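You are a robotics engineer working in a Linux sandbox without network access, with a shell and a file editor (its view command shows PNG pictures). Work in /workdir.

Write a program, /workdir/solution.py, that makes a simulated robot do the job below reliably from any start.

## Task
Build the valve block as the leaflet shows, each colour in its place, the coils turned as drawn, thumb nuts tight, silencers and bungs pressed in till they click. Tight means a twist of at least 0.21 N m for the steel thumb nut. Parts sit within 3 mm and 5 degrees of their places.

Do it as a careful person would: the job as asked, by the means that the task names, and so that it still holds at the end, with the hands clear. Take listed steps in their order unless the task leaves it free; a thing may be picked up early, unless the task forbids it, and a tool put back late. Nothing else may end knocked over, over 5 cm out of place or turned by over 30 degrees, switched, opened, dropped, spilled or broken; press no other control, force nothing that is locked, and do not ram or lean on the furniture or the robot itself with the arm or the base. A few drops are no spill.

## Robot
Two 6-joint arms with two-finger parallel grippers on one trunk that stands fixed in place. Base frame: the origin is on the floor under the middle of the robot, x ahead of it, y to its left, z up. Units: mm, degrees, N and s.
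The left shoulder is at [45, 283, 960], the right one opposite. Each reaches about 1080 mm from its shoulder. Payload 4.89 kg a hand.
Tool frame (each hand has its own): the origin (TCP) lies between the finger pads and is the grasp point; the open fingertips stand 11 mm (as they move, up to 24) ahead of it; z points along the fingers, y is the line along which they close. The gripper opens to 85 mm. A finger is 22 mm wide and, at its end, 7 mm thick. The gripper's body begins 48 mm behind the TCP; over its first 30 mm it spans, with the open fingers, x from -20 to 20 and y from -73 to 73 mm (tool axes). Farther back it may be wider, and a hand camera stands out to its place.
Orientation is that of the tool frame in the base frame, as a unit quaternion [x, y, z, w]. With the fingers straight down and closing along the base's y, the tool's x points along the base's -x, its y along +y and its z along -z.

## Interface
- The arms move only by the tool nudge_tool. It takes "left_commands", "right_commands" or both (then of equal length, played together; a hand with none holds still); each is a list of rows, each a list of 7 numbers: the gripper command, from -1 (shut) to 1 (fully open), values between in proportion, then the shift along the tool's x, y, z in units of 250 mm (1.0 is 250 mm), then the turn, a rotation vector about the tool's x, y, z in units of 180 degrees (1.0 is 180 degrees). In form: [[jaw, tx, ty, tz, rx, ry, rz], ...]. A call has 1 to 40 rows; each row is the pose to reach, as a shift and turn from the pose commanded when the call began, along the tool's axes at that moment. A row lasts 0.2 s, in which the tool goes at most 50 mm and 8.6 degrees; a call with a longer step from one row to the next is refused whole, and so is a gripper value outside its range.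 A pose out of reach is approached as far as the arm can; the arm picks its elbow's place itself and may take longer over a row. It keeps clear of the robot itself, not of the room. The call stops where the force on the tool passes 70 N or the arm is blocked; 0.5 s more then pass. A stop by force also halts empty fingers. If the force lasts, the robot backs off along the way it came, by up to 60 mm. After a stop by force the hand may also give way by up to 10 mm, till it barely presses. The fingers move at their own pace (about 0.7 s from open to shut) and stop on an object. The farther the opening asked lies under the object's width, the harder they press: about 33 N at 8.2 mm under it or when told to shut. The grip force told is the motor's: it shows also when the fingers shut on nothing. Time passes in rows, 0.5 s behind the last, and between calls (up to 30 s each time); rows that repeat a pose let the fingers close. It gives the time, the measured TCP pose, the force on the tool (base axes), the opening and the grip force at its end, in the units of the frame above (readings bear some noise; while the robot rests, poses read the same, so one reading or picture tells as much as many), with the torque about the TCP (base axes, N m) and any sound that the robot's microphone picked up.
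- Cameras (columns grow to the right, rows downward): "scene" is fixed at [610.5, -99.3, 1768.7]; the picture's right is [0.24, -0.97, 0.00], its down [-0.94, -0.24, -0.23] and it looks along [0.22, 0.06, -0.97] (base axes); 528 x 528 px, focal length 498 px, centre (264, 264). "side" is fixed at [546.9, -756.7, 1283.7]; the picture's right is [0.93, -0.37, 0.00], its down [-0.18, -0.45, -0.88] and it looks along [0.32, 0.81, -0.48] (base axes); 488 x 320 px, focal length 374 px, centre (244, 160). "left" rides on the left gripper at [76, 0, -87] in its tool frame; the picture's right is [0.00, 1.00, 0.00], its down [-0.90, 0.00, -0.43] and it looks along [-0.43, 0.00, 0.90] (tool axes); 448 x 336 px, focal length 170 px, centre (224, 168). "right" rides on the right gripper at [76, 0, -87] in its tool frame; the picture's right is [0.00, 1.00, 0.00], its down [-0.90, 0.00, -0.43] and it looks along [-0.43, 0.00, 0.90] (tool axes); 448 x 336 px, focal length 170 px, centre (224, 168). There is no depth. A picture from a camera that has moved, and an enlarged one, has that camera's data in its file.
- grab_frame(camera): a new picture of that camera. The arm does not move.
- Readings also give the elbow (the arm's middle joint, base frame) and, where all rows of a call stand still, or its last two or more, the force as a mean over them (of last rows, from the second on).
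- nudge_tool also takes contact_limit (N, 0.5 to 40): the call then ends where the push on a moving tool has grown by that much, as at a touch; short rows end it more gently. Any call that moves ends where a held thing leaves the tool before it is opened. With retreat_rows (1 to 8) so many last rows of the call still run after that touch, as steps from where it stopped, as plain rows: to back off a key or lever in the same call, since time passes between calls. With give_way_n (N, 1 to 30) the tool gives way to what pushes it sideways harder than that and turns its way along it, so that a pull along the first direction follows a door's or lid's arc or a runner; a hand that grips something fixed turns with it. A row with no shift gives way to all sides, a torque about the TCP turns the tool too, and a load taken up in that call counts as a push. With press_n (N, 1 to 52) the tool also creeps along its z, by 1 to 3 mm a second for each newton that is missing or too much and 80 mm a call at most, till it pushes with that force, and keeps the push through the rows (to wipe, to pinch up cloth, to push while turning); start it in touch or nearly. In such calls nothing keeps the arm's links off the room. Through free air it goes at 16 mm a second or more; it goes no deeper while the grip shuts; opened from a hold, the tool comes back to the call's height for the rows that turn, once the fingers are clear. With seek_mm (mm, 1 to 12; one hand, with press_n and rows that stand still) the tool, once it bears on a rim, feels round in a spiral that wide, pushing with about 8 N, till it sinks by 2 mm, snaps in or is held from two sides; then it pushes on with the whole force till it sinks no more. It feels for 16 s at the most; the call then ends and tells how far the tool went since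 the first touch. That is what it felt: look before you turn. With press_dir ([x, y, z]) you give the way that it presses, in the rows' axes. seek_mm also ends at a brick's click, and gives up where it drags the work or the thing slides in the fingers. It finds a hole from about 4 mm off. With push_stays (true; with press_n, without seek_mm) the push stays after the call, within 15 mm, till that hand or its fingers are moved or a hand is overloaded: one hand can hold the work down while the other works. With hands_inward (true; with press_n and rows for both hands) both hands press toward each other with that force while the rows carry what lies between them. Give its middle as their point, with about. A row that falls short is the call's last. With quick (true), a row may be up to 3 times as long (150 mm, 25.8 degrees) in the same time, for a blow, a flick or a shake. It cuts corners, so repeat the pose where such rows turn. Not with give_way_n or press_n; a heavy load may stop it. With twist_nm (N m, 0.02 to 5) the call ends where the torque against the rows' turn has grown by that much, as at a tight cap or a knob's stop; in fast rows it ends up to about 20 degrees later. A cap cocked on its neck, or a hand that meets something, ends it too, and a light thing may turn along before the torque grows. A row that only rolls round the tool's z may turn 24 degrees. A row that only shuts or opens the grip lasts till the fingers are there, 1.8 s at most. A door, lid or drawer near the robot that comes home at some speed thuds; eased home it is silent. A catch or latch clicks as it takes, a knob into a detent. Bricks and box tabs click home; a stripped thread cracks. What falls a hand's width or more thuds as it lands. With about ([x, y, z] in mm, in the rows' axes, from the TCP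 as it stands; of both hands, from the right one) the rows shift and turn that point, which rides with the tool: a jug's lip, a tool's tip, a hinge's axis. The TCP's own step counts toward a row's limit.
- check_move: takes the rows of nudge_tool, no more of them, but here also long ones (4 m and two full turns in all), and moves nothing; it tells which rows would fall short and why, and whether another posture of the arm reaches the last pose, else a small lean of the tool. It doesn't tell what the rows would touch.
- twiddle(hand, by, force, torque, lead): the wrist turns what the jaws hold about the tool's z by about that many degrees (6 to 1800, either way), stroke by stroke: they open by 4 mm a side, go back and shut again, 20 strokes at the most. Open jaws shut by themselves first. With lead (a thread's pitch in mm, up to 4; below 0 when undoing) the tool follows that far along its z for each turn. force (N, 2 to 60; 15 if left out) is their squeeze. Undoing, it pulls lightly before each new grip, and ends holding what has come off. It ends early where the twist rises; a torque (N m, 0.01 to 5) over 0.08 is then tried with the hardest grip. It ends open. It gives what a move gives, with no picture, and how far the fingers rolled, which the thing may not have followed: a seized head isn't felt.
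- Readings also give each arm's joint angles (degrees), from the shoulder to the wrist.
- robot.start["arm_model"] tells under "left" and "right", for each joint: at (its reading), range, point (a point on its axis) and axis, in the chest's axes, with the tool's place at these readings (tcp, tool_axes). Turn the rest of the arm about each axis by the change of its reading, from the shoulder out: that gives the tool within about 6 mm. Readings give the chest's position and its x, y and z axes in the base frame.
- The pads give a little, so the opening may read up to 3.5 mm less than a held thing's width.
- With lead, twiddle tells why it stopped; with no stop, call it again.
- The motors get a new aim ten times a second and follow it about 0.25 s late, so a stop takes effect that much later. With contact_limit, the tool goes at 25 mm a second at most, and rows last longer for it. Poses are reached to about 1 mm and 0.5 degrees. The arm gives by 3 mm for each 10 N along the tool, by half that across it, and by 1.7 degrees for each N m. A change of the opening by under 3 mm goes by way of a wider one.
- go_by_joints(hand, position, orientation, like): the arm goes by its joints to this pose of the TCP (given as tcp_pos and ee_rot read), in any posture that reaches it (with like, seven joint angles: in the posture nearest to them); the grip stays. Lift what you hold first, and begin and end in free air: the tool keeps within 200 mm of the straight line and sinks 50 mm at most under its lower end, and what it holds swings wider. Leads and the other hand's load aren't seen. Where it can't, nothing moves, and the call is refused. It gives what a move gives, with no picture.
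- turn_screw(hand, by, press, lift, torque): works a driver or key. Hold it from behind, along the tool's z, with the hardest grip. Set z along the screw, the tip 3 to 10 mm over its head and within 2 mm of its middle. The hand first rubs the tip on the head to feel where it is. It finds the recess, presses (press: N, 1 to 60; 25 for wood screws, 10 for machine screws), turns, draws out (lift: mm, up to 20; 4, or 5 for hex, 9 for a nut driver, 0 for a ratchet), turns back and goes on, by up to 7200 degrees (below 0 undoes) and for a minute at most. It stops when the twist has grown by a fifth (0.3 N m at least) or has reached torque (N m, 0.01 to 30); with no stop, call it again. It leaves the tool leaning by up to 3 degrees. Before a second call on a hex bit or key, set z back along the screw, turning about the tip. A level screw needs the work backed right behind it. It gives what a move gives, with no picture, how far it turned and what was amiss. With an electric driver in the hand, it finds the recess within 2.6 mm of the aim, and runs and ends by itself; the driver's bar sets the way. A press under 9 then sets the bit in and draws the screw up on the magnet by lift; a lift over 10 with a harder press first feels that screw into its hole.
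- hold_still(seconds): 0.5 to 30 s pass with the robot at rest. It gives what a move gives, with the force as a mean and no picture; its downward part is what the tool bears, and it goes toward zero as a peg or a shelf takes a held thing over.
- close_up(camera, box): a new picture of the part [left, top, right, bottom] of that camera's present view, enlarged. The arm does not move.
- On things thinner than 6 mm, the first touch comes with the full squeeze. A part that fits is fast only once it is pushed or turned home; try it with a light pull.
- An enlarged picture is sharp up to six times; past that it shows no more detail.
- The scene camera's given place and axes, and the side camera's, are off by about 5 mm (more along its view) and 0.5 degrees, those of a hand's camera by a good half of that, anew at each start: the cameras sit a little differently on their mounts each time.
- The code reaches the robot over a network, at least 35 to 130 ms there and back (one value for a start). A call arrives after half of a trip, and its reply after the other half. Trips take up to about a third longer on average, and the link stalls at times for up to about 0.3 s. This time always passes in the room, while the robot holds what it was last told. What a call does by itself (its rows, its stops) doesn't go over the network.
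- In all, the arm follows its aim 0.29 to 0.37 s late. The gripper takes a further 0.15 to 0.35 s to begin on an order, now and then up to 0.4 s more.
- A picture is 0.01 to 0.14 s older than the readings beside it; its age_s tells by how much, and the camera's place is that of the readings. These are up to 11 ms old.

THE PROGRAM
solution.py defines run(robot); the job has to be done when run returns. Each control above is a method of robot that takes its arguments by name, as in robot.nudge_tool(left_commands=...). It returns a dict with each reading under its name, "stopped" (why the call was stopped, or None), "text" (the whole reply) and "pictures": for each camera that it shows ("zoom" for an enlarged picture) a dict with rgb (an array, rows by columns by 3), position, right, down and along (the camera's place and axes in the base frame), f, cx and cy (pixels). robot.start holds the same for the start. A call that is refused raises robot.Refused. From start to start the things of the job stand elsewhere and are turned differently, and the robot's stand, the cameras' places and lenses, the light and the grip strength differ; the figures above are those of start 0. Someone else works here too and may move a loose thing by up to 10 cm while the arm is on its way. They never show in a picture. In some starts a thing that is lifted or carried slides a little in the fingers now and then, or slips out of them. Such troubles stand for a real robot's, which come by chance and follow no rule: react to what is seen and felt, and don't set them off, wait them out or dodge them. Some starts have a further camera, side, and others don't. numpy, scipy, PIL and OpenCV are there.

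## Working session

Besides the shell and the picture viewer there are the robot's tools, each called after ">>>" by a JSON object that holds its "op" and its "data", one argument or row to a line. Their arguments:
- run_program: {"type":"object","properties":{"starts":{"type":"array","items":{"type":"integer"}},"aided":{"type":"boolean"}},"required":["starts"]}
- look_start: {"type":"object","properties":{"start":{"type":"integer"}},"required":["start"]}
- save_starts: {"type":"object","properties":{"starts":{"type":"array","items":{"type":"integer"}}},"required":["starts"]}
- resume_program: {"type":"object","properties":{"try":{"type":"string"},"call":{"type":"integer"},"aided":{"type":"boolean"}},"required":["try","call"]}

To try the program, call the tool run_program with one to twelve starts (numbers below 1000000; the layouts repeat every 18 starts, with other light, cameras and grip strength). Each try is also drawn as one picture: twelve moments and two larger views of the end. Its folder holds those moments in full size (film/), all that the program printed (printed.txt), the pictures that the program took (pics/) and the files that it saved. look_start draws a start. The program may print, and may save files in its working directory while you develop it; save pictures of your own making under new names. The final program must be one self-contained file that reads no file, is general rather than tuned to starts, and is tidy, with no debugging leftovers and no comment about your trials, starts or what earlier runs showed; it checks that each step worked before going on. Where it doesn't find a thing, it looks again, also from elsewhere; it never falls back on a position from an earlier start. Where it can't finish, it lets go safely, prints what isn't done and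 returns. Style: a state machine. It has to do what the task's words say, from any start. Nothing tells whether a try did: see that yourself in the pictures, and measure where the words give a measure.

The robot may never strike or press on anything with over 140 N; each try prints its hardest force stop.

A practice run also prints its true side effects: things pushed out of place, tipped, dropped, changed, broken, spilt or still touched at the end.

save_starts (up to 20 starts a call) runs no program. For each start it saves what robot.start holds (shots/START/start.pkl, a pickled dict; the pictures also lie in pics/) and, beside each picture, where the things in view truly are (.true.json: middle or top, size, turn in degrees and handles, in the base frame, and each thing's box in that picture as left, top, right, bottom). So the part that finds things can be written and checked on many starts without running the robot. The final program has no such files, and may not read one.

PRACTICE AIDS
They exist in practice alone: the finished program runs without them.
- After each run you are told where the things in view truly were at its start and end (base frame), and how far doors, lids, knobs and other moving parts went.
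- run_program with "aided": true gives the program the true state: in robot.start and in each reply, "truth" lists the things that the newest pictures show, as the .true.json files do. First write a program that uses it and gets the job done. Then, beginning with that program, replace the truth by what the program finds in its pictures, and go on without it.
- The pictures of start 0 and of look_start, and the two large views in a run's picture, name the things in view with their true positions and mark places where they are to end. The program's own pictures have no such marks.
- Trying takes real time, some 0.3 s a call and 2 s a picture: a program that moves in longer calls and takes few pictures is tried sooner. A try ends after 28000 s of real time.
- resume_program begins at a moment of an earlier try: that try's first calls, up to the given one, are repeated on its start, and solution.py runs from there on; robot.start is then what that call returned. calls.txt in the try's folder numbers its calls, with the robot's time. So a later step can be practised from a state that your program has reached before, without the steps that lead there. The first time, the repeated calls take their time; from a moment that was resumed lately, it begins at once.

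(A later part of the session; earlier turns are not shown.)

View /tmp/a.png

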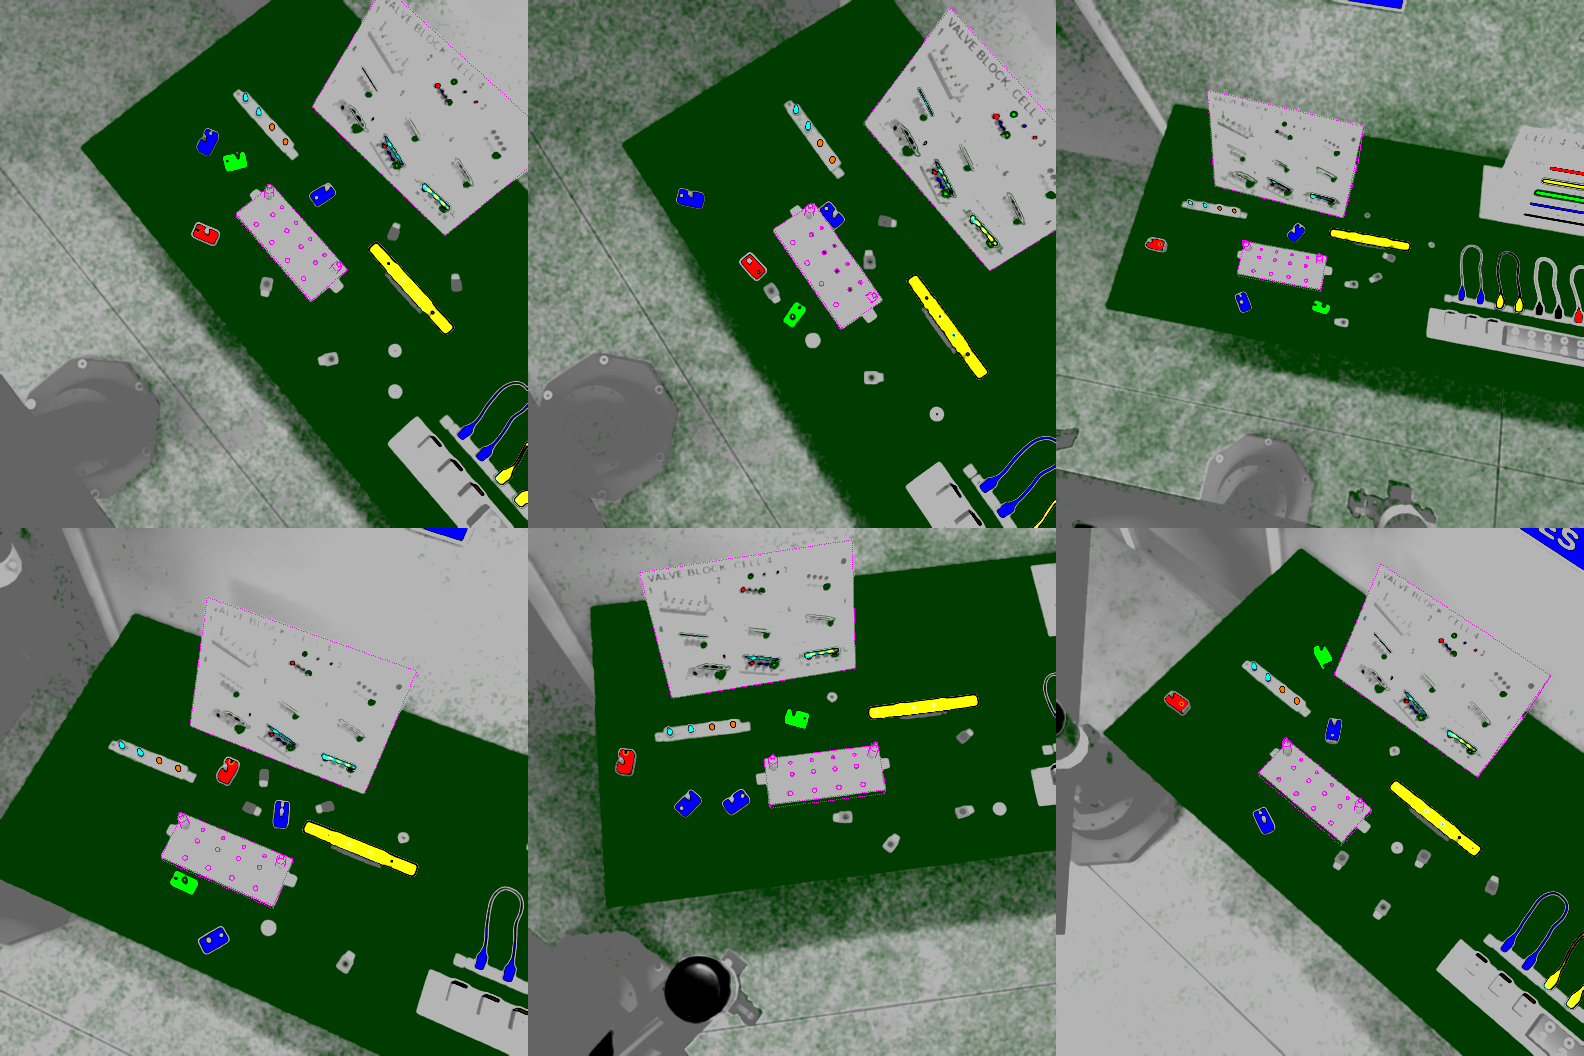

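```bash
cd /workdir && ls -la . src tools exp && cat src/a_geometry.py src/b_models.py
```

```text
.:
total 44
drwxr-xr-x  9 agent agent 4096 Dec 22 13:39 .
drwxr-xr-x 22 root  root  4096 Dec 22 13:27 ..
drwxr-xr-x  2 agent agent 4096 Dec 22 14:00 exp
drwxr-xr-x  2 agent agent 4096 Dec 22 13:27 pics
drwxr-xr-x 15 agent agent 4096 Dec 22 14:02 runs
drwxr-xr-x 20 agent agent 4096 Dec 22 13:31 shots
-rw-r--r--  1 agent agent 4703 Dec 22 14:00 solution.py
drwxr-xr-x  2 agent agent 4096 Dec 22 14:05 src
drwxr-xr-x  3 agent agent 4096 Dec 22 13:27 start0
drwxr-xr-x  2 agent agent 4096 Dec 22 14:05 tools

exp:
total 32
drwxr-xr-x 2 agent agent 4096 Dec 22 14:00 .
drwxr-xr-x 9 agent agent 4096 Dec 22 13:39 ..
-rw-r--r-- 1 agent agent 1729 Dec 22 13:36 e1.py
-rw-r--r-- 1 agent agent 1527 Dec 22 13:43 e2.py
-rw-r--r-- 1 agent agent 1953 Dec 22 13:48 e3.py
-rw-r--r-- 1 agent agent  507 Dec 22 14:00 e4.py
-rw-r--r-- 1 agent agent 4259 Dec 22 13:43 lib.py

src:
total 44
drwxr-xr-x 2 agent agent  4096 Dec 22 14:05 .
drwxr-xr-x 9 agent agent  4096 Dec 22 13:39 ..
-rw-r--r-- 1 agent agent  5912 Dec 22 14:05 a_geometry.py
-rw-r--r-- 1 agent agent  6428 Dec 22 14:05 b_models.py
-rw-r--r-- 1 agent agent 18403 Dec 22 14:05 c_vision.py

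tools:
total 24
drwxr-xr-x 2 agent agent 4096 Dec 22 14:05 .
drwxr-xr-x 9 agent agent 4096 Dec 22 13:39 ..
-rw-r--r-- 1 agent agent 5788 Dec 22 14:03 measure.py
-rw-r--r-- 1 agent agent  425 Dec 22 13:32 mont.py
-rw-r--r-- 1 agent agent 1817 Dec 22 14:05 t1.py
import itertools
from dataclasses import dataclass
from functools import cached_property, lru_cache

import cv2
import numpy as np
from scipy import ndimage
from scipy.spatial.transform import Rotation

# ----------------------------------------------------------------------------
# Poses (4 x 4 matrices; mm and degrees)
# ----------------------------------------------------------------------------


def shift(x=0.0, y=0.0, z=0.0):
    pose = np.eye(4)
    pose[:3, 3] = x, y, z
    return pose


def turn(x=0.0, y=0.0, z=0.0):
    pose = np.eye(4)
    pose[:3, :3] = cv2.Rodrigues(np.radians(np.array([x, y, z], float)))[0]
    return pose


def twist(six):
    return shift(*six[:3]) @ turn(*six[3:])


def inverse(pose):
    result = np.eye(4)
    result[:3, :3] = pose[:3, :3].T
    result[:3, 3] = -pose[:3, :3].T @ pose[:3, 3]
    return result


def apply(pose, points):
    return np.asarray(points, float) @ pose[:3, :3].T + pose[:3, 3]


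def rotation_vector(pose):
    return Rotation.from_matrix(pose[:3, :3]).as_rotvec(degrees=True)


def yaw_of(pose):
    return float(np.degrees(np.arctan2(pose[1, 0], pose[0, 0])))


def tilt_of(pose):
    return float(np.degrees(np.arccos(np.clip(pose[2, 2], -1, 1))))


def wrap(angle, period=360.0):
    return (angle + period / 2) % period - period / 2


def unit(vectors):
    return vectors / np.maximum(np.linalg.norm(vectors, axis=-1, keepdims=True), 1e-12)


def apart(a, b):
    """Level distance between two poses."""
    return float(np.linalg.norm(a[:2, 3] - b[:2, 3]))


# ----------------------------------------------------------------------------
# Shapes: every thing is a list of convex solids
# ----------------------------------------------------------------------------


class Solid:
    """The convex hull of two matching, counter-clockwise polygons.

    `rims` weighs the lower rim, the sides and the upper rim as edges to look for.
    """

    def __init__(self, lower, upper, colour=None, rims=(1.0, 1.0, 1.0)):
        lower, upper = np.asarray(lower, float), np.asarray(upper, float)
        count = len(lower)
        this = np.arange(count)
        after, before = np.roll(this, -1), np.roll(this, 1)
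        self.colour = colour
        self.corners = np.vstack([lower, upper])
        self.centre = self.corners.mean(0)
        self.radius = np.linalg.norm(self.corners - self.centre, axis=1).max()
        cap = unit(np.cross(lower[1] - lower[0], lower[2] - lower[1]))
        self.normals = np.vstack([unit(np.cross(lower[after] - lower, upper - lower)), -cap, cap])
        self.offsets = np.sum(self.normals * np.vstack([lower, lower[0], upper[0]]), axis=1)
        self.edge_from = np.vstack([lower, lower, upper])
        self.edge_to = np.vstack([lower[after], upper, upper[after]])
        self.edge_faces = np.column_stack([
            np.tile(this, 3), np.concatenate([np.full(count, count), before, np.full(count, count + 1)])])
        self.edge_sharp = np.sum(np.prod(self.normals[self.edge_faces], axis=1), axis=1) < 0.8
        self.edge_weight = np.repeat(rims, count)

    def distance(self, points):
        """A lower bound of each point's distance; negative inside."""
        return (points @ self.normals.T - self.offsets).max(axis=-1)

    def hit(self, eye, rays):
        """The multiple of each ray at which it enters the solid; inf if it misses."""
        slope = rays @ self.normals.T
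        slope[np.abs(slope) < 1e-9] = 1e-9
        reach = (self.offsets - self.normals @ eye) / slope
        enter = np.where(slope < 0, reach, 0.0).max(axis=1)
        leave = np.where(slope > 0, reach, np.inf).min(axis=1)
        return np.where(enter < leave, enter, np.inf)

    def outline(self, eye, spacing):
        """Points, tangents and weights of the edges that face the eye."""
        facing = (self.normals @ eye > self.offsets)[self.edge_faces].sum(axis=1)
        shown = np.flatnonzero(((facing == 1) | (facing == 2) & self.edge_sharp) & (self.edge_weight > 0))
        spans = self.edge_to[shown] - self.edge_from[shown]
        counts = np.maximum(1, np.linalg.norm(spans, axis=1) // spacing).astype(int)
        edge = np.repeat(np.arange(len(shown)), counts)
        share = (np.arange(len(edge)) - (np.cumsum(counts) - counts)[edge] + 0.5) / counts[edge]
        points = self.edge_from[shown][edge] + spans[edge] * share[:, None]
        return points, unit(spans)[edge], self.edge_weight[shown][edge]


def box(xs, ys, zs, colour=None, rims=(1.0, 1.0, 1.0)):
    ring = [(xs[0], ys[0]), (xs[1], ys[0]), (xs[1], ys[1]), (xs[0], ys[1])]
    return Solid(*([(x, y, z) for x, y in ring] for z in zs), colour, rims)


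def rod(x, y, zs, radius, colour=None, rims=(1.0, 1.0, 1.0), top_radius=None, sides=20):
    angles = np.arange(sides) * 2 * np.pi / sides
    ring = np.column_stack([np.cos(angles), np.sin(angles), np.zeros(sides)]) / np.cos(np.pi / sides)
    return Solid(ring * radius + (x, y, zs[0]), ring * (top_radius or radius) + (x, y, zs[1]), colour, rims)


def hole(x, y, z, radius, colour=None, facing=1):
    """A bore's mouth, drawn as a thin disc on a face that looks up (1) or down (-1)."""
    return rod(x, y, sorted((z, z + 0.02 * facing)), radius, colour, (facing < 0, 0, facing > 0))


def cast(shape, eye, rays):
    """For each ray: where it first meets the shape, and which solid that is (-1: none)."""
    depth, index = np.full(len(rays), np.inf), np.full(len(rays), -1)
    heading = unit(rays)
    for number, solid in enumerate(shape):
        toward = solid.centre - eye
        near = np.flatnonzero(toward @ toward - (heading @ toward) ** 2 < solid.radius ** 2)
        if len(near):
            reach = solid.hit(eye, rays[near])
            first = reach < depth[near]
            depth[near[first]], index[near[first]] = reach[first], number
    return depth, index


def corners_of(shape):
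    return np.vstack([solid.corners for solid in shape])


# ----------------------------------------------------------------------------
# The product. Block frame: origin on the bench between the two posts, x from
# the leaflet's left to its right, y from the ports towards the posts, z up.
# ----------------------------------------------------------------------------

BENCH_HEIGHT = 740.0
PLATE_TOP, VALVE_TOP, POST_TOP, BAR_TOP, STUD_TOP = 30.0, 60.0, 86.0, 94.0, 107.0
STATIONS = (-69.0, -23.0, 23.0, 69.0)
POSTS = (-106.0, 106.0)
PORTS, PORT_ROW = (-78.0, -26.0, 26.0, 78.0), -60.0
RACK_SLOTS, RACK_TOP = (-69.0, -23.0, 23.0, 69.0), 16.0
PIN_LENGTH = 12.0
CRADLE_TOP = 14.0
THREAD_PITCH = 1.25
TIGHT_NM = 0.21

FOOT = (0.4, 1.0, 1.0)
STANDING = (0.0, 1.0, 1.0)
DOMED = (0.0, 1.0, 0.3)
UNSEEN = (0.0, 0.0, 0.0)

BLOCK = ([box((-124, 124), (-78, 24), (0, PLATE_TOP - 0.3), 'grey', (0.3, 0.3, 1)),
          box((-146, 146), (-23, 2), (0, 6), None, UNSEEN)]
         + [rod(x, y, (PLATE_TOP, 38), radius, 'brass', DOMED)
            for x in STATIONS for y, radius in ((-20, 4.4), (6, 3.4))]
         + [hole(x, PORT_ROW, PLATE_TOP - 0.3, 4.8) for x in PORTS]
         + [rod(x, 0, (PLATE_TOP, POST_TOP), 8.9, None, STANDING) for x in POSTS]
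         + [rod(x, 0, (POST_TOP, STUD_TOP), 3.9, None, STANDING) for x in POSTS])
RACK = [box((-85, 85), (-16, 16), (0, RACK_TOP), 'grey', FOOT), box((-108, 108), (-12, 12), (0, 4), 'grey', (0, 0, 0.4))]
CRADLE = [box((-58, 58), (-21, 21), (0, 4))] + [box((x - 5, x + 5), (-21, 21), (0, 19)) for x in (-46, 46)]
LEAFLET = [Solid(*([(x, 0, 0), (x, 193, 0), (x, 150, 265)] for x in (-211, 211)), 'grey')]

UPRIGHT = np.eye(4)
INVERTED = turn(y=180)
ON_SIDES = (turn(y=90), turn(y=-90))


@dataclass(eq=False)
class Kind:
    """A sort of part, in a frame at the foot of its axis, turned as it sits on the block."""
    name: str
    shape: list
    colour: str
    grips: tuple             # (the axis that the fingers close along, width, point between the pads)
    symmetry: float = 360.0  # the turn about z that leaves it alike; 0 for a round part
    tumbles: tuple = ()      # how it may lie other than upright
    entry: float = 0.0       # height over its seat at which it first meets its mate
    push: float = 6.0        # force that seats it
    clicks: bool = False

    def __post_init__(self):
        self.corners = corners_of(self.shape)
        self.centre = self.shape[0].centre


def valve_kind(colour):
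    shape = [box((-14, 14), (-32, 18), (0, 30), colour, FOOT), rod(0, 0, (30, 67), 5, None, DOMED),
             rod(0, -24, (30, 32.5), 3.3, 'brass'), box((-10, 10), (-32.05, -32), (9, 22), None, UNSEEN)]
    return Kind(colour + ' valve', shape, colour, ((1, 50, (0, -7, 16)), (0, 28, (0, -7, 16))),
                tumbles=ON_SIDES + (turn(x=90), turn(x=-90)), entry=8, push=16)


VALVES = {colour: valve_kind(colour) for colour in ('red', 'blue', 'green')}
COIL = Kind('coil', [box((-13, 13), (-15, 15), (0, 26), 'dark', FOOT), box((-8.8, 8.8), (15, 26.8), (4.5, 21.5), 'pale'),
                     hole(0, 0, 26, 5.4, 'dark'), hole(0, 0, 0, 5.4, 'dark', -1),
                     box((-10, 10), (-15.05, -15), (7, 19), None, UNSEEN)],
            'grey', ((1, 42, (0, 6, 14)), (0, 26, (0, 0, 14))),
            tumbles=ON_SIDES + (turn(x=90), turn(x=-90)), entry=38, push=5)
BAR = Kind('clamp bar', [box((-121, 121), (-12, 12), (0, 8), 'yellow', FOOT)]
           + [hole(x, 0, 8, 5.9) for x in STATIONS] + [hole(x, 0, 8, 4.8) for x in POSTS],
           'yellow', tuple((1, 24, (x, 0, 4)) for x in (0, -23, 23, -46, 46, -69, 69)),
           symmetry=180, tumbles=(turn(x=90),), entry=21, push=8)
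NUT = Kind('thumb nut', [rod(0, 0, (4, 14.7), 13.8, None, (0.3, 0.6, 0)), rod(0, 0, (0, 4), 9, None, UNSEEN),
                         hole(0, 0, 14.7, 13.8, 'grey'), hole(0, 0, 14.75, 5.1)],
           'grey', ((1, 28, (0, 0, 9.5)),), symmetry=0, entry=13, push=4)
SILENCER = Kind('silencer', [rod(0, 0, (21, 40.5), 6.9, 'bronze', STANDING, 5.4), rod(0, 0, (12, 21), 7.8, 'brass', FOOT),
                             rod(0, 0, (0, 12), 3.8, 'brass', (0.3, 1, 0))],
                'bronze', ((1, 16, (0, 0, 19)),), symmetry=0, tumbles=(turn(x=95),), entry=12, push=20, clicks=True)
BUNG = Kind('bung', [rod(0, 0, (12, 27.7), 6.8, 'orange', FOOT), rod(0, 0, (0, 12), 3.8, 'orange', (0.3, 1, 0))],
            'orange', ((1, 14, (0, 0, 21)),), symmetry=0, tumbles=(turn(x=90), INVERTED), entry=12, push=20, clicks=True)
KINDS = (*VALVES.values(), BAR, COIL, NUT, SILENCER, BUNG)

BUILD_ORDER = ([(VALVES[colour], shift(x, 0, PLATE_TOP)) for colour, x in zip(('red', 'blue', 'blue', 'green'), STATIONS)]
               + [(COIL, shift(x, 0, VALVE_TOP)) for x in STATIONS]
               + [(BAR, shift(0, 0, POST_TOP))]
               + [(NUT, shift(x, 0, BAR_TOP)) for x in POSTS]
               + [(kind, shift(PORTS[port], PORT_ROW, PLATE_TOP - PIN_LENGTH))
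                  for kind, port in ((SILENCER, 0), (SILENCER, 3), (BUNG, 1), (BUNG, 2))])

# ----------------------------------------------------------------------------
# The gripper, in its tool frame
# ----------------------------------------------------------------------------

FULL_OPENING = 85.0


def fingertip(width):
    """How far the fingertips stand ahead of the TCP at this opening."""
    return float(np.sqrt(57.15 ** 2 - (width / 2 - 4.9) ** 2)) - 32.6


def gripper_boxes(width):
    tip, half = fingertip(width), width / 2
    finger = [((-11, 11), (half, half + 7), (tip - 38, tip)),
              ((-8, 8), (half + 7, half + 13.5), (tip - 42, tip - 5)),
              ((-19.5, 19.5), (half + 1, half + 15), (tip - 72, tip - 38)),
              ((-14, 14), (half + 15, half + 33), (tip - 62, tip - 42))]
    mirrored = [(xs, (-ys[1], -ys[0]), zs) for xs, ys, zs in finger]
    return finger + mirrored + [((-20, 20), (-73, 73), (-95, -48))]


HAND_BOXES = [((36, 102), (-14, 14), (-122, -79)), ((-56, -32), (-14, 14), (-122, -79)), ((-34, 34), (-34, 34), (-180, -90))]


def gripper_shape(width):
    return [box(*((low - 0.8, high + 0.8) for low, high in spans)) for spans in gripper_boxes(width)]


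def box_skin(spans, spacing):
    """Points spread over a box's faces."""
    axes = [np.linspace(low, high, int((high - low) // spacing) + 2) for low, high in spans]
    grid = np.stack(np.meshgrid(*axes, indexing='ij'), axis=-1)
    outer = np.ones(grid.shape[:3], bool)
    outer[1:-1, 1:-1, 1:-1] = False
    return grid[outer]
```

```bash
cd /workdir && cat src/c_vision.py && cat tools/t1.py && cat exp/lib.py
```

```text
# ----------------------------------------------------------------------------
# Pictures
# ----------------------------------------------------------------------------

BENCH_TINT = np.array([-0.195, -0.105])

# Hue range (degrees, in the plane of log red/green and log blue/green) and least saturation.
HUES = {'red': (-22, 15, 0.5), 'orange': (-58, -20, 0.6), 'bronze': (-82, -55, 0.45), 'brass': (-100, -55, 0.3),
        'yellow': (-100, -76, 0.7), 'green': (-172, -120, 0.5), 'blue': (100, 150, 0.45)}


def ramp(values, low, high):
    return np.clip((values - low) / (high - low), 0, 1).astype(np.float32)


def chroma_of(rgb):
    logs = np.log(rgb + 4)
    return np.dstack([logs[..., 0] - logs[..., 1], logs[..., 2] - logs[..., 1]])


def colour_cast(rgb):
    """The camera's tint, taken from the pale green of the bench."""
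    smooth = cv2.GaussianBlur(rgb.astype(np.float32), (0, 0), 2)
    chroma = chroma_of(smooth)[(smooth[..., 1] > 50) & (smooth.max(axis=2) < 235)]
    green = chroma[np.abs(chroma.sum(axis=1) - BENCH_TINT.sum()) < 0.13]
    if len(green) < 500:
        return np.zeros(2)
    middle = np.median(green, axis=0)
    for _ in range(4):
        middle = np.median(chroma[np.linalg.norm(chroma - middle, axis=1) < 0.08], axis=0)
    return middle - BENCH_TINT


def stated_pose(data):
    left, _, right = np.linalg.svd(np.array([data['right'], data['down'], data['along']], float).T)
    pose = shift(*data['position'])
    pose[:3, :3] = left @ right
    return pose


class Picture:
    """An image with its camera's pose. `screens` lists (shape, pose) of what rides in front of the lens."""

    def __init__(self, data, correction, tint, screens=()):
        self.rgb = np.asarray(data['rgb'], np.float32)
        self.stated = stated_pose(data)
        self.pose = self.stated @ correction
        self.focal = float(data['f'])
        self.middle = np.array([data['cx'], data['cy']], float) - 0.5
        self.size = np.array(self.rgb.shape[1::-1])
        self.tint = tint
        self.screens = list(screens)

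    @property
    def eye(self):
        return self.pose[:3, 3]

    @cached_property
    def tones(self):
        return cv2.GaussianBlur(16 * np.sqrt(self.rgb + 6), (0, 0), 0.9)

    @cached_property
    def grain(self):
        return max(1.6, float(np.median(np.linalg.norm(self.tones[::3, 2:] - self.tones[::3, :-2], axis=2))))

    @cached_property
    def colours(self):
        """For each colour name, how much each pixel has that colour (0 to 1)."""
        smooth = cv2.GaussianBlur(self.rgb, (0, 0), 1.0)
        chroma = chroma_of(smooth) - self.tint
        light = smooth.mean(axis=2)
        saturation = np.linalg.norm(chroma, axis=2)
        hue = np.degrees(np.arctan2(chroma[..., 1], chroma[..., 0]))
        lit = ramp(smooth.max(axis=2), 22, 36)
        glare = ramp(smooth.max(axis=2), 240, 252)
        maps = {name: lit * ramp(saturation, least * 0.85, least * 1.15) * ramp(hue, low - 4, low + 4) * ramp(hue, high + 4, high - 4)
                for name, (low, high, least) in HUES.items()}
        greenness = chroma.sum(axis=2) / BENCH_TINT.sum()
        maps['bench'] = (lit * (1 - glare) * ramp(greenness, 0.45, 0.7)
                         * ramp(np.linalg.norm(chroma - BENCH_TINT, axis=2), 0.22, 0.15))
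        maps['grey'] = (1 - maps['bench']) * (1 - lit * ramp(saturation, 0.27, 0.4))
        bench_light = np.median(light[maps['bench'] > 0.5]) if maps['bench'].mean() > 0.02 else 130.0
        maps['dark'] = maps['grey'] * ramp(light / bench_light, 1.1, 0.7)
        maps['pale'] = maps['grey'] * ramp(light / bench_light, 0.45, 0.85)
        return maps

    def pixels(self, local):
        return local[..., :2] / np.maximum(local[..., 2:], 1.0) * self.focal + self.middle

    def project(self, points):
        return self.pixels(apply(inverse(self.pose), points))

    def rays(self, pixels):
        flat = (np.asarray(pixels, float) - self.middle) / self.focal
        return np.concatenate([flat, np.ones(flat.shape[:-1] + (1,))], axis=-1) @ self.pose[:3, :3].T

    def on_level(self, pixel, height):
        ray = self.rays(pixel)
        return self.eye + ray * (height - self.eye[2]) / min(ray[2], -1e-3)

    def holds(self, pixels, border=0):
        return np.all((pixels >= border) & (pixels <= self.size - 1 - border), axis=-1)

    def scale(self, point):
        """Pixels for each mm at this point."""
        return self.focal / max(20.0, (point - self.eye) @ self.pose[:3, 2])

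    def colour_at(self, name, pixels):
        pixels = np.clip(pixels, -9, 9999).astype(np.float32)
        return cv2.remap(self.colours[name], pixels[..., 0], pixels[..., 1], cv2.INTER_LINEAR)

    def trace(self, shape, pose, rays):
        return cast(shape, apply(inverse(pose), self.eye), rays @ pose[:3, :3])

    def cover(self, others, rays):
        """Along each ray, where it first meets a screen or one of the other (shape, pose)."""
        depth = np.full(len(rays), np.inf)
        for shape, pose in [*self.screens, *others]:
            depth = np.minimum(depth, self.trace(shape, pose, rays)[0])
        return depth


def level_grid(centre, reach, step):
    """A square of level points round the centre; rows run along y, columns along x."""
    line = np.arange(-int(reach / step), int(reach / step) + 1) * step
    xs, ys = np.meshgrid(line, line)
    return np.dstack([xs, ys, np.zeros(xs.shape)]) + centre


# ----------------------------------------------------------------------------
# Fitting a shape's edges to a picture
# ----------------------------------------------------------------------------


class EdgeMatch:
    """Pairs points on a shape's visible edges with the picture's edges within `window` mm."""

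    def __init__(self, picture, shape, pose, window, others=()):
        self.picture = picture
        eye = apply(inverse(pose), picture.eye)
        scale = picture.scale(apply(pose, shape[0].centre))
        outlines = [solid.outline(eye, max(1.5, 4 / scale)) for solid in shape]
        points, tangents, weights = (np.concatenate(column) for column in zip(*outlines))
        world = apply(pose, points)
        pixels = picture.project(world)
        shown = (picture.holds(pixels, 3) & (cast(shape, eye, points - eye)[0] > 0.997)
                 & (picture.cover(others, world - picture.eye) > 0.995))
        points, tangents, weights, pixels = points[shown], tangents[shown], weights[shown], pixels[shown]
        self.expected = float(weights.sum())
        self.reach = int(max(2, round(window * scale)))
        self.tolerance = max(1.0, 0.4 * scale)
        self.points, self.weights, self.targets = points, weights, pixels
        self.normals = unit(picture.project(apply(pose, points + 0.1 * tangents)) - pixels)[:, ::-1] * (-1, 1)
        if len(points):
            self._search()

    def _search(self):
        steps = np.arange(-self.reach - 2, self.reach + 3)
        lines = (self.targets[:, None] + self.normals[:, None] * steps[:, None]).astype(np.float32)
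        profile = cv2.remap(self.picture.tones, lines[..., 0], lines[..., 1], cv2.INTER_LINEAR,
                            borderMode=cv2.BORDER_REPLICATE)
        contrast = np.linalg.norm(profile[:, 2:] - profile[:, :-2], axis=2)
        before, here, after = contrast[:, :-2], contrast[:, 1:-1], contrast[:, 2:]
        peaks = (here > before) & (here >= after) & (here > 2.8 * self.picture.grain)
        merit = np.where(peaks, np.sqrt(here) * np.exp(-(steps[2:-2] / self.reach) ** 2), 0)
        best = np.arange(len(merit)), merit.argmax(axis=1)
        bend = np.minimum(before[best] - 2 * here[best] + after[best], -1e-6)
        offset = steps[2:-2][best[1]] + np.clip(0.5 * (before[best] - after[best]) / bend, -1, 1)
        self.targets = self.targets + self.normals * offset[:, None]
        self.found = self.weights * peaks[best]
        self.weights = self.found * np.minimum(1, here[best] / 25)

    def errors(self, in_camera):
        return np.sum((self.picture.pixels(apply(in_camera, self.points)) - self.targets) * self.normals, axis=1)

    def share(self, pose):
        """The part of the shape's visible edges that the picture confirms."""
        if self.expected < 8:
            return 0.0
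        close = np.abs(self.errors(inverse(self.picture.pose) @ pose)) < self.tolerance
        return float(self.found[close].sum() / self.expected)


def solve(matches, in_camera, values, spread, rounds=3):
    """Robust least squares on edge matches; `in_camera(match, values)` is the shape's pose in that camera."""
    def errors(trial):
        return np.concatenate([match.errors(in_camera(match, trial)) for match in matches])

    weights = np.concatenate([match.weights for match in matches])
    slack = np.concatenate([np.full(len(match.weights), max(0.7, match.reach / 4)) for match in matches])
    spread = np.asarray(spread, float)
    free = np.flatnonzero(spread)
    values = np.array(values, float)
    for _ in range(rounds):
        error = errors(values)
        slopes = np.array([(errors(values + 0.01 * np.eye(len(values))[i]) - error) / 0.01 for i in free])
        weighted = slopes * weights / (slack ** 2 + error ** 2) / 4
        prior = spread[free] ** -2
        values[free] -= np.linalg.solve(weighted @ slopes.T + np.diag(prior), weighted @ error + prior * values[free])
    return values


def refine(picture, shape, pose, spread, windows, others=(), axes=None):
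    """Fits the pose; `spread` is the doubt in shift and turn along `axes` (the base's if None).

    Gives the pose and the share of the edges that match.
    """
    pivot = shift(*apply(pose, shape[0].centre))
    if axes is not None:
        pivot[:3, :3] = axes[:3, :3]
    ahead, behind = inverse(picture.pose) @ pivot, inverse(pivot) @ pose
    values = np.zeros(6)
    for window in windows:
        match = EdgeMatch(picture, shape, pose, window, others)
        if match.expected < 8:
            return pose, 0.0
        values = solve([match], lambda _, trial: ahead @ twist(trial) @ behind, values, spread)
        pose = pivot @ twist(values) @ behind
    return pose, match.share(pose)


ON_LEVEL = (5, 5, 0, 0, 0, 10)

# ----------------------------------------------------------------------------
# Finding things
# ----------------------------------------------------------------------------


def find_slabs(picture, colour, size, centre, reach, yaws=range(0, 180, 3), others=(), count=1):
    """Poses of the level rectangles of this colour that stand out best from the bench round them."""
    step = 2.5
    grid = level_grid(centre, reach, step)
    pixels = picture.project(grid)
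    open_view = picture.holds(pixels) & np.isinf(picture.cover(others, grid.reshape(-1, 3) - picture.eye)).reshape(grid.shape[:2])
    inside = (2 * picture.colour_at(colour, pixels) - 1) * open_view
    outside = (2 * picture.colour_at('bench', pixels) - 1) * open_view if colour == 'grey' else -inside
    half = np.array(size) / 2
    patch = level_grid(np.zeros(3), np.hypot(*half) + 18, step)
    best, best_yaw = np.full(inside.shape, -np.inf), np.zeros(inside.shape)
    for yaw in yaws:
        beyond = (np.abs(apply(turn(z=-yaw), patch)[..., :2]) - half).max(axis=2)
        slab, ring = beyond <= 0, (beyond > 0) & (beyond < 14)
        score = sum(cv2.filter2D(image, -1, (mask / mask.sum()).astype(np.float32), borderType=cv2.BORDER_CONSTANT)
                    for image, mask in ((inside, slab), (outside, ring)))
        best_yaw[score > best] = yaw
        best = np.maximum(best, score)
    peaks = sorted(zip(*np.nonzero((best == ndimage.maximum_filter(best, 21)) & (best > 0.4))), key=lambda at: -best[at])
    return [shift(*grid[at]) @ turn(z=best_yaw[at]) for at in peaks[:count]]


def best_fit(picture, shape, guesses, spread, windows, others=()):
    fits = [refine(picture, shape, guess, spread, windows, others) for guess in guesses]
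    return max(fits, key=lambda fit: fit[1], default=(None, 0.0))


def block_guesses(picture, centre, reach, yaws=range(0, 180, 3), count=1):
    plate = BLOCK[0]
    slabs = find_slabs(picture, 'grey', np.ptp(plate.corners, axis=0)[:2], centre + (0, 0, PLATE_TOP), reach, yaws, count=count)
    return [[slab @ turn(z=way) @ shift(0, -plate.centre[1], -PLATE_TOP) for way in (0, 180)] for slab in slabs]


def find_leaflet(picture, block):
    """The leaflet stands behind the block: a board with bench before and beside its foot."""
    along, up = np.linspace(-200, 200, 17), np.linspace(0.03, 0.4, 6)
    slope = LEAFLET[0].corners[2] * (0, 1, 1)
    board = [(x, 0, 0) + slope * rise for x in along for rise in (0.02, 0.5, 0.95)]
    board += [(x, 0, 0) + slope * rise for x in (-204, 204) for rise in up]
    bench = [(x, -8, 0) for x in along] + [(x, 0, 0) + slope * rise for x in (-220, 220) for rise in up]
    spots = apply(block, level_grid(np.array([0, 300, 0]), 300, 6).reshape(-1, 1, 3))
    guesses = []
    for yaw in yaw_of(block) + np.arange(-30, 31, 2):
        on_board, on_bench = (picture.project(spots + apply(turn(z=yaw), points)) for points in (board, bench))
        score = picture.colour_at('bench', on_bench).mean(axis=1) - 2 * picture.colour_at('bench', on_board).mean(axis=1)
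        score += picture.colour_at('pale', on_board).mean(axis=1)
        guesses.append((score.max(), shift(*spots[score.argmax(), 0]) @ turn(z=yaw)))
    score, pose = max(guesses, key=lambda guess: guess[0])
    return refine(picture, LEAFLET, pose, (5, 5, 0, 0, 0, 2), (8, 6, 4))[0] if score > 0.8 else None


class Patch:
    """A coarse grid of pixels round a point, on which shapes are compared with the picture's colours."""

    def __init__(self, picture, kind, point, others):
        self.picture, self.kind = picture, kind
        radius = np.linalg.norm(kind.corners - kind.centre, axis=1).max()
        cell = max(0.9, radius / 45, min(radius / 22, 1.6))
        self.step = cell * picture.scale(point)
        self.slide = int(12 / cell)
        line = np.arange(-int(1.2 * radius / cell) - self.slide - 3, int(1.2 * radius / cell) + self.slide + 4)
        self.grid = np.dstack(np.meshgrid(line, line)) * self.step + picture.project(point)
        self.rays = picture.rays(self.grid).reshape(-1, 3)
        cover = picture.cover(others, self.rays).reshape(self.grid.shape[:2])
        self.empty = picture.holds(self.grid) & np.isinf(cover)
        self.shown = picture.holds(self.grid) & (cover > picture.focal / picture.scale(point))
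        telling = self.empty if kind.colour == 'grey' else self.shown
        self.evidence = {solid.colour: (2 * picture.colour_at(solid.colour, self.grid) - 1) * telling
                         for solid in kind.shape if solid.colour}
        self.spill = picture.colour_at(kind.colour, self.grid) * self.empty

    def compare(self, pose, slide=0):
        """The best agreement (1: perfect) within `slide` cells, and the pose moved there."""
        index = self.picture.trace(self.kind.shape, pose, self.rays)[1].reshape(self.grid.shape[:2])
        body = (index >= 0).astype(np.uint8)
        inner = np.s_[slide:len(index) - slide, slide:len(index) - slide]

        def overlap(image, mask):
            return cv2.matchTemplate(image, mask[inner].astype(np.float32), cv2.TM_CCORR)

        score = -overlap(self.spill, cv2.dilate(body, np.ones((7, 7))) - cv2.dilate(body, np.ones((3, 3))))
        whole = seen = 1.0
        for number, solid in enumerate(self.kind.shape):
            if solid.colour:
                mask = index == number
                score += overlap(self.evidence[solid.colour], mask)
                whole, seen = whole + mask.sum(), seen + (mask & self.shown).sum()
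        row, column = np.unravel_index(score.argmax(), score.shape)
        centre = apply(pose, self.kind.centre)
        pixel = self.picture.project(centre) + (np.array([column, row]) - slide) * self.step
        moved = shift(*(self.picture.on_level(pixel, centre[2]) - centre)) @ pose if slide else pose
        return float(score.max() / max(seen, 0.6 * whole)), moved


@dataclass(eq=False)
class Sighting:
    kind: Kind
    pose: np.ndarray
    colours: float
    edges: float

    @property
    def score(self):
        return self.colours + self.edges

    @property
    def sure(self):
        return self.colours > 0.45 and self.edges > 0.5 and self.score > (1.35 if self.kind.colour == 'grey' else 1.15)

    @property
    def centre(self):
        return apply(self.pose, self.kind.centre)


def lying(kind, attitude, yaw, point, level):
    """The pose of a part that rests on this level with its centre over the point."""
    pose = turn(z=yaw) @ attitude
    centre = apply(pose, kind.centre)
    return shift(point[0] - centre[0], point[1] - centre[1], level - apply(pose, kind.corners)[:, 2].min()) @ pose


def identify(picture, kind, guesses, others, spread=ON_LEVEL):
    """Tries these rough poses of one part and gives the best sighting."""
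    patch = Patch(picture, kind, apply(guesses[0], kind.centre), others)
    rough = sorted((patch.compare(guess, patch.slide) for guess in guesses), key=lambda found: -found[0])
    sightings = [Sighting(kind, rough[0][1], rough[0][0], 0.0)]
    for agreement, pose in rough[:4]:
        if agreement > max(0.25, rough[0][0] - 0.2):
            pose, edges = refine(picture, kind.shape, pose, spread, (4, 3, 2, 1.2, 1), others)
            sightings.append(Sighting(kind, pose, patch.compare(pose)[0], edges))
    return max(sightings, key=lambda sighting: sighting.score)


def seeds(picture, colour, grid, allowed, others, size):
    """Points of the level grid at which a patch of this colour, `size` cells wide, is seen."""
    pixels = picture.project(grid)
    amount = picture.colour_at(colour, pixels) * allowed
    marked = amount > 0.2
    amount[marked] *= np.isinf(picture.cover(others, grid[marked] - picture.eye))
    amount = cv2.GaussianBlur(amount, (0, 0), size / 3)
    labels, count = ndimage.label((amount >= ndimage.maximum_filter(amount, int(size))) & (amount > 0.35))
    return [grid[labels == label].mean(axis=0) for label in range(1, count + 1)]


def rough_poses(kind, attitudes, point, level):
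    poses = []
    for attitude in attitudes:
        period = kind.symmetry or (1 if abs(attitude[2, 2]) > 0.9 else 360)
        poses += [lying(kind, attitude, yaw, point, level) for yaw in np.arange(0, period, 15)]
    return poses


import pickle,glob,time,sys
for f in('a_geometry','b_models','c_vision'): exec(open(f'src/{f}.py').read())
def draw(im,pic,shape,pose,col=(255,0,255)):
    eye=apply(inverse(pose),pic.eye)
    p=np.concatenate([s.outline(eye,2/pic.scale(pose[:3,3]))[0] for s in shape])
    if len(p):
      for u in pic.project(apply(pose,p[cast(shape,eye,p-eye)[0]>.997])): cv2.circle(im,tuple(np.round(u).astype(int)),0,col,-1)
if __name__=='__main__':
  ims=[]
  for R in sorted(glob.glob('runs/009*')):
    L=pickle.load(open(R+'/log.pkl','rb')); t=time.time()
    tint=colour_cast(L[0]['rgb']); pic=Picture(L[0],np.eye(4),tint)
    gs=block_guesses(pic,np.array([750,0,740.]),700,count=3)
    fits=[best_fit(pic,BLOCK,g,(8,8,8,.5,.5,3),(8,6,4,3,2)) for g in gs]
    block=fits[0][0]; lf=find_leaflet(pic,block)
    others=[(BLOCK,block),(LEAFLET,lf)]
    rk=[refine(pic,RACK,g@shift(z=-16),ON_LEVEL,(6,4,3,2)) for g in find_slabs(pic,'grey',(205,30),block[:3,3]+(0,0,16),600,others=others,count=3)]
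    br=find_slabs(pic,'yellow',(242,24),block[:3,3]+(0,0,22),600,others=others)
    print(R,tint.round(2),[round(f[1],2) for f in fits],block[:3,3].round(),round(yaw_of(block),1),'leaf',(inverse(block)@lf)[:3,3].round(),round(yaw_of(inverse(block)@lf)),'rack',[((inverse(block)@p)[:2,3].round(),round(s,2)) for p,s in rk],(inverse(block)@br[0])[:2,3].round(),round(time.time()-t,1))
    im=L[0]['rgb'].copy(); m=pic.colours
    im=sum(m[k][...,None]*np.array(c) for k,c in dict(bench=(0,60,0),grey=(100,100,100),pale=(80,80,80),red=(255,0,0),green=(0,255,0),blue=(0,0,255),yellow=(255,255,0),orange=(255,120,0),bronze=(0,255,255)).items()).clip(0,255).astype(np.uint8)
    draw(im,pic,BLOCK,block); draw(im,pic,LEAFLET,lf); ims.append(im)
  cv2.imwrite('/tmp/a.png',np.vstack([np.hstack(ims[:3]),np.hstack(ims[3:6])])[:,:,::-1])
import time, pickle
import numpy as np, cv2
from scipy.spatial.transform import Rotation as Rot

def pose(R, p):
    T=np.eye(4); T[:3,:3]=R; T[:3,3]=p; return T
def rz(a): return Rot.from_euler('z',a,degrees=True).as_matrix()
def ry(a): return Rot.from_euler('y',a,degrees=True).as_matrix()
def rx(a): return Rot.from_euler('x',a,degrees=True).as_matrix()
DOWN=np.diag([-1.,1,-1])
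def down(p,yaw=0,tilt=0):
    return pose(rz(yaw)@ry(-tilt)@DOWN,p)
class Bot:
    def __init__(s,robot):
        s.r=robot; s.last=robot.start; s.log=[]
        if 'left_tcp_pos' not in s.last: s.last=robot.hold_still(seconds=0.5)
        s.jaw={h:(-1 if s.last[h+'_gripper_force']>3 else min(1,s.last[h+'_grip_width']/42.5-1)) for h in('left','right')}
    def T(s,h): return pose(Rot.from_quat(s.last[h+'_ee_rot']).as_matrix(),s.last[h+'_tcp_pos'])
    def show(s,h,tag=''):
        r=s.last
        extra=[l for l in r['text'].split('\n') if not l.startswith(('left_','right_','chest','t:','left joints','right joints'))]
        print(tag,'t',r['t'],r[h+'_tcp_pos'],r[h+'_ee_rot'],'F',r[h+'_force'],'M',r[h+'_moment'],'w',r[h+'_grip_width'],r[h+'_gripper_force'],[e[:230] for e in extra])
    def rows(s,h,rows,**k):
        t=time.time()
        s.last=s.r.nudge_tool(**{h+'_commands':[[float(x) for x in r] for r in rows]},**k)
        s.show(h,'  [%d rows %.1fs]'%(len(rows),time.time()-t))
        return s.last
    def move(s,h,T,step=45,hold=0,**k):
        D=np.linalg.inv(s.T(h))@T
        rv=Rot.from_matrix(D[:3,:3]).as_rotvec(degrees=True); d=D[:3,3]
        n=int(max(1,np.ceil(np.linalg.norm(d)/step),np.ceil(np.linalg.norm(rv)/8)))
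        return s.rows(h,[[s.jaw[h],*(d*min(i,n)/n/250),*(rv*min(i,n)/n/180)] for i in range(1,n+1+hold)],**k)
    def shift(s,h,d,**k):
        T=s.T(h); T[:3,3]+=d; return s.move(h,T,**k)
    def grip(s,h,w):
        s.jaw[h]=w/42.5-1; return s.rows(h,[[s.jaw[h],0,0,0,0,0,0]])
    def still(s,h,n,**k): return s.rows(h,[[s.jaw[h],0,0,0,0,0,0]]*n,**k)
    def zoom(s,cam,P,z,tag=''):
        c=s.r.start['pictures'].get(cam) if cam in('scene','side') else None
        if cam in('scene','side'):
            if c is None: c=s.r.grab_frame(camera=cam)['pictures'][cam]; s.r.start['pictures'][cam]=c
            d=np.array(P)-c['position']; q=np.array([d@c['right'],d@c['down'],d@c['along']]); f=c['f']; H,W=c['rgb'].shape[:2]
        else:
            d=(np.linalg.inv(s.T(cam))@np.r_[P,1])[:3]-[76,0,-87]
            q=np.array([d[1],d@[-.9028,0,-.43],d@[-.43,0,.9028]]); f=169.6; H,W=336,448
        u=W/2+f*q[0]/q[2]; v=H/2+f*q[1]/q[2]; w=W/z; hh=H/z
        l=min(max(u-w/2,0),W-w); t=min(max(v-hh/2,0),H-hh)
        t0=time.time()
        r=s.r.close_up(camera=cam,box=[l,t,l+w,t+hh])
        p=dict(r['pictures']['zoom']); p['cam']=cam; p['tag']=tag; p['state']={k:v for k,v in s.last.items() if k not in('pictures','arm_model')}; p['truth']=r.get('truth')
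        s.log.append(p); print('  zoom',len(s.log)-1,cam,tag,'%.1fs'%(time.time()-t0))
        return p
    def save(s): pickle.dump(s.log,open('log.pkl','wb'))
    def land(s,h,T,up=6):
        """ends with two slow downward rows"""
        T0=s.T(h); T1=T.copy(); T1[2,3]+=up
        D=np.linalg.inv(T0)@T1
        rv=Rot.from_matrix(D[:3,:3]).as_rotvec(degrees=True); d=D[:3,3]
        n=int(max(1,np.ceil(np.linalg.norm(d)/30),np.ceil(np.linalg.norm(rv)/8)))
        rows=[[s.jaw[h],*(d*i/n/250),*(rv*i/n/180)] for i in range(1,n+1)]
        for k in (.5,1): rows.append([s.jaw[h],*((d+T0[:3,:3].T@[0,0,-up*k])/250),*(rv/180)])
        return s.rows(h,rows)
    def truth(s,n,cam='scene'):
        r=s.r.grab_frame(camera=cam)
        print('TRUTH',n,[(t['centre'],t['yaw'],t['tilt'],t['foot_top_z']) for t in r['truth'] if n in t['name']])
    def pick(s,h,p,yaw,tilt,w):
        p=np.array(p,float); s.jaw[h]=w/42.5-1
        s.move(h,down([p[0],p[1],900],yaw,tilt)); s.land(h,down(p+[0,0,45],yaw,tilt)); s.land(h,down(p,yaw,tilt)); s.grip(h,0)
        s.shift(h,[0,0,20],step=4); s.shift(h,[0,0,910-p[2]-20]); s.zoom(h,s.T(h)[:3,3]+[0,0,-15],2.5)
    def over(s,h,p,yaw,tilt):
        p=np.array(p,float)
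        s.move(h,down([p[0],p[1],910],yaw,tilt)); s.land(h,down(p+[0,0,6],yaw,tilt)); s.land(h,down(p,yaw,tilt)); s.zoom(h,s.T(h)[:3,3]+[0,0,-15],2.5)
```

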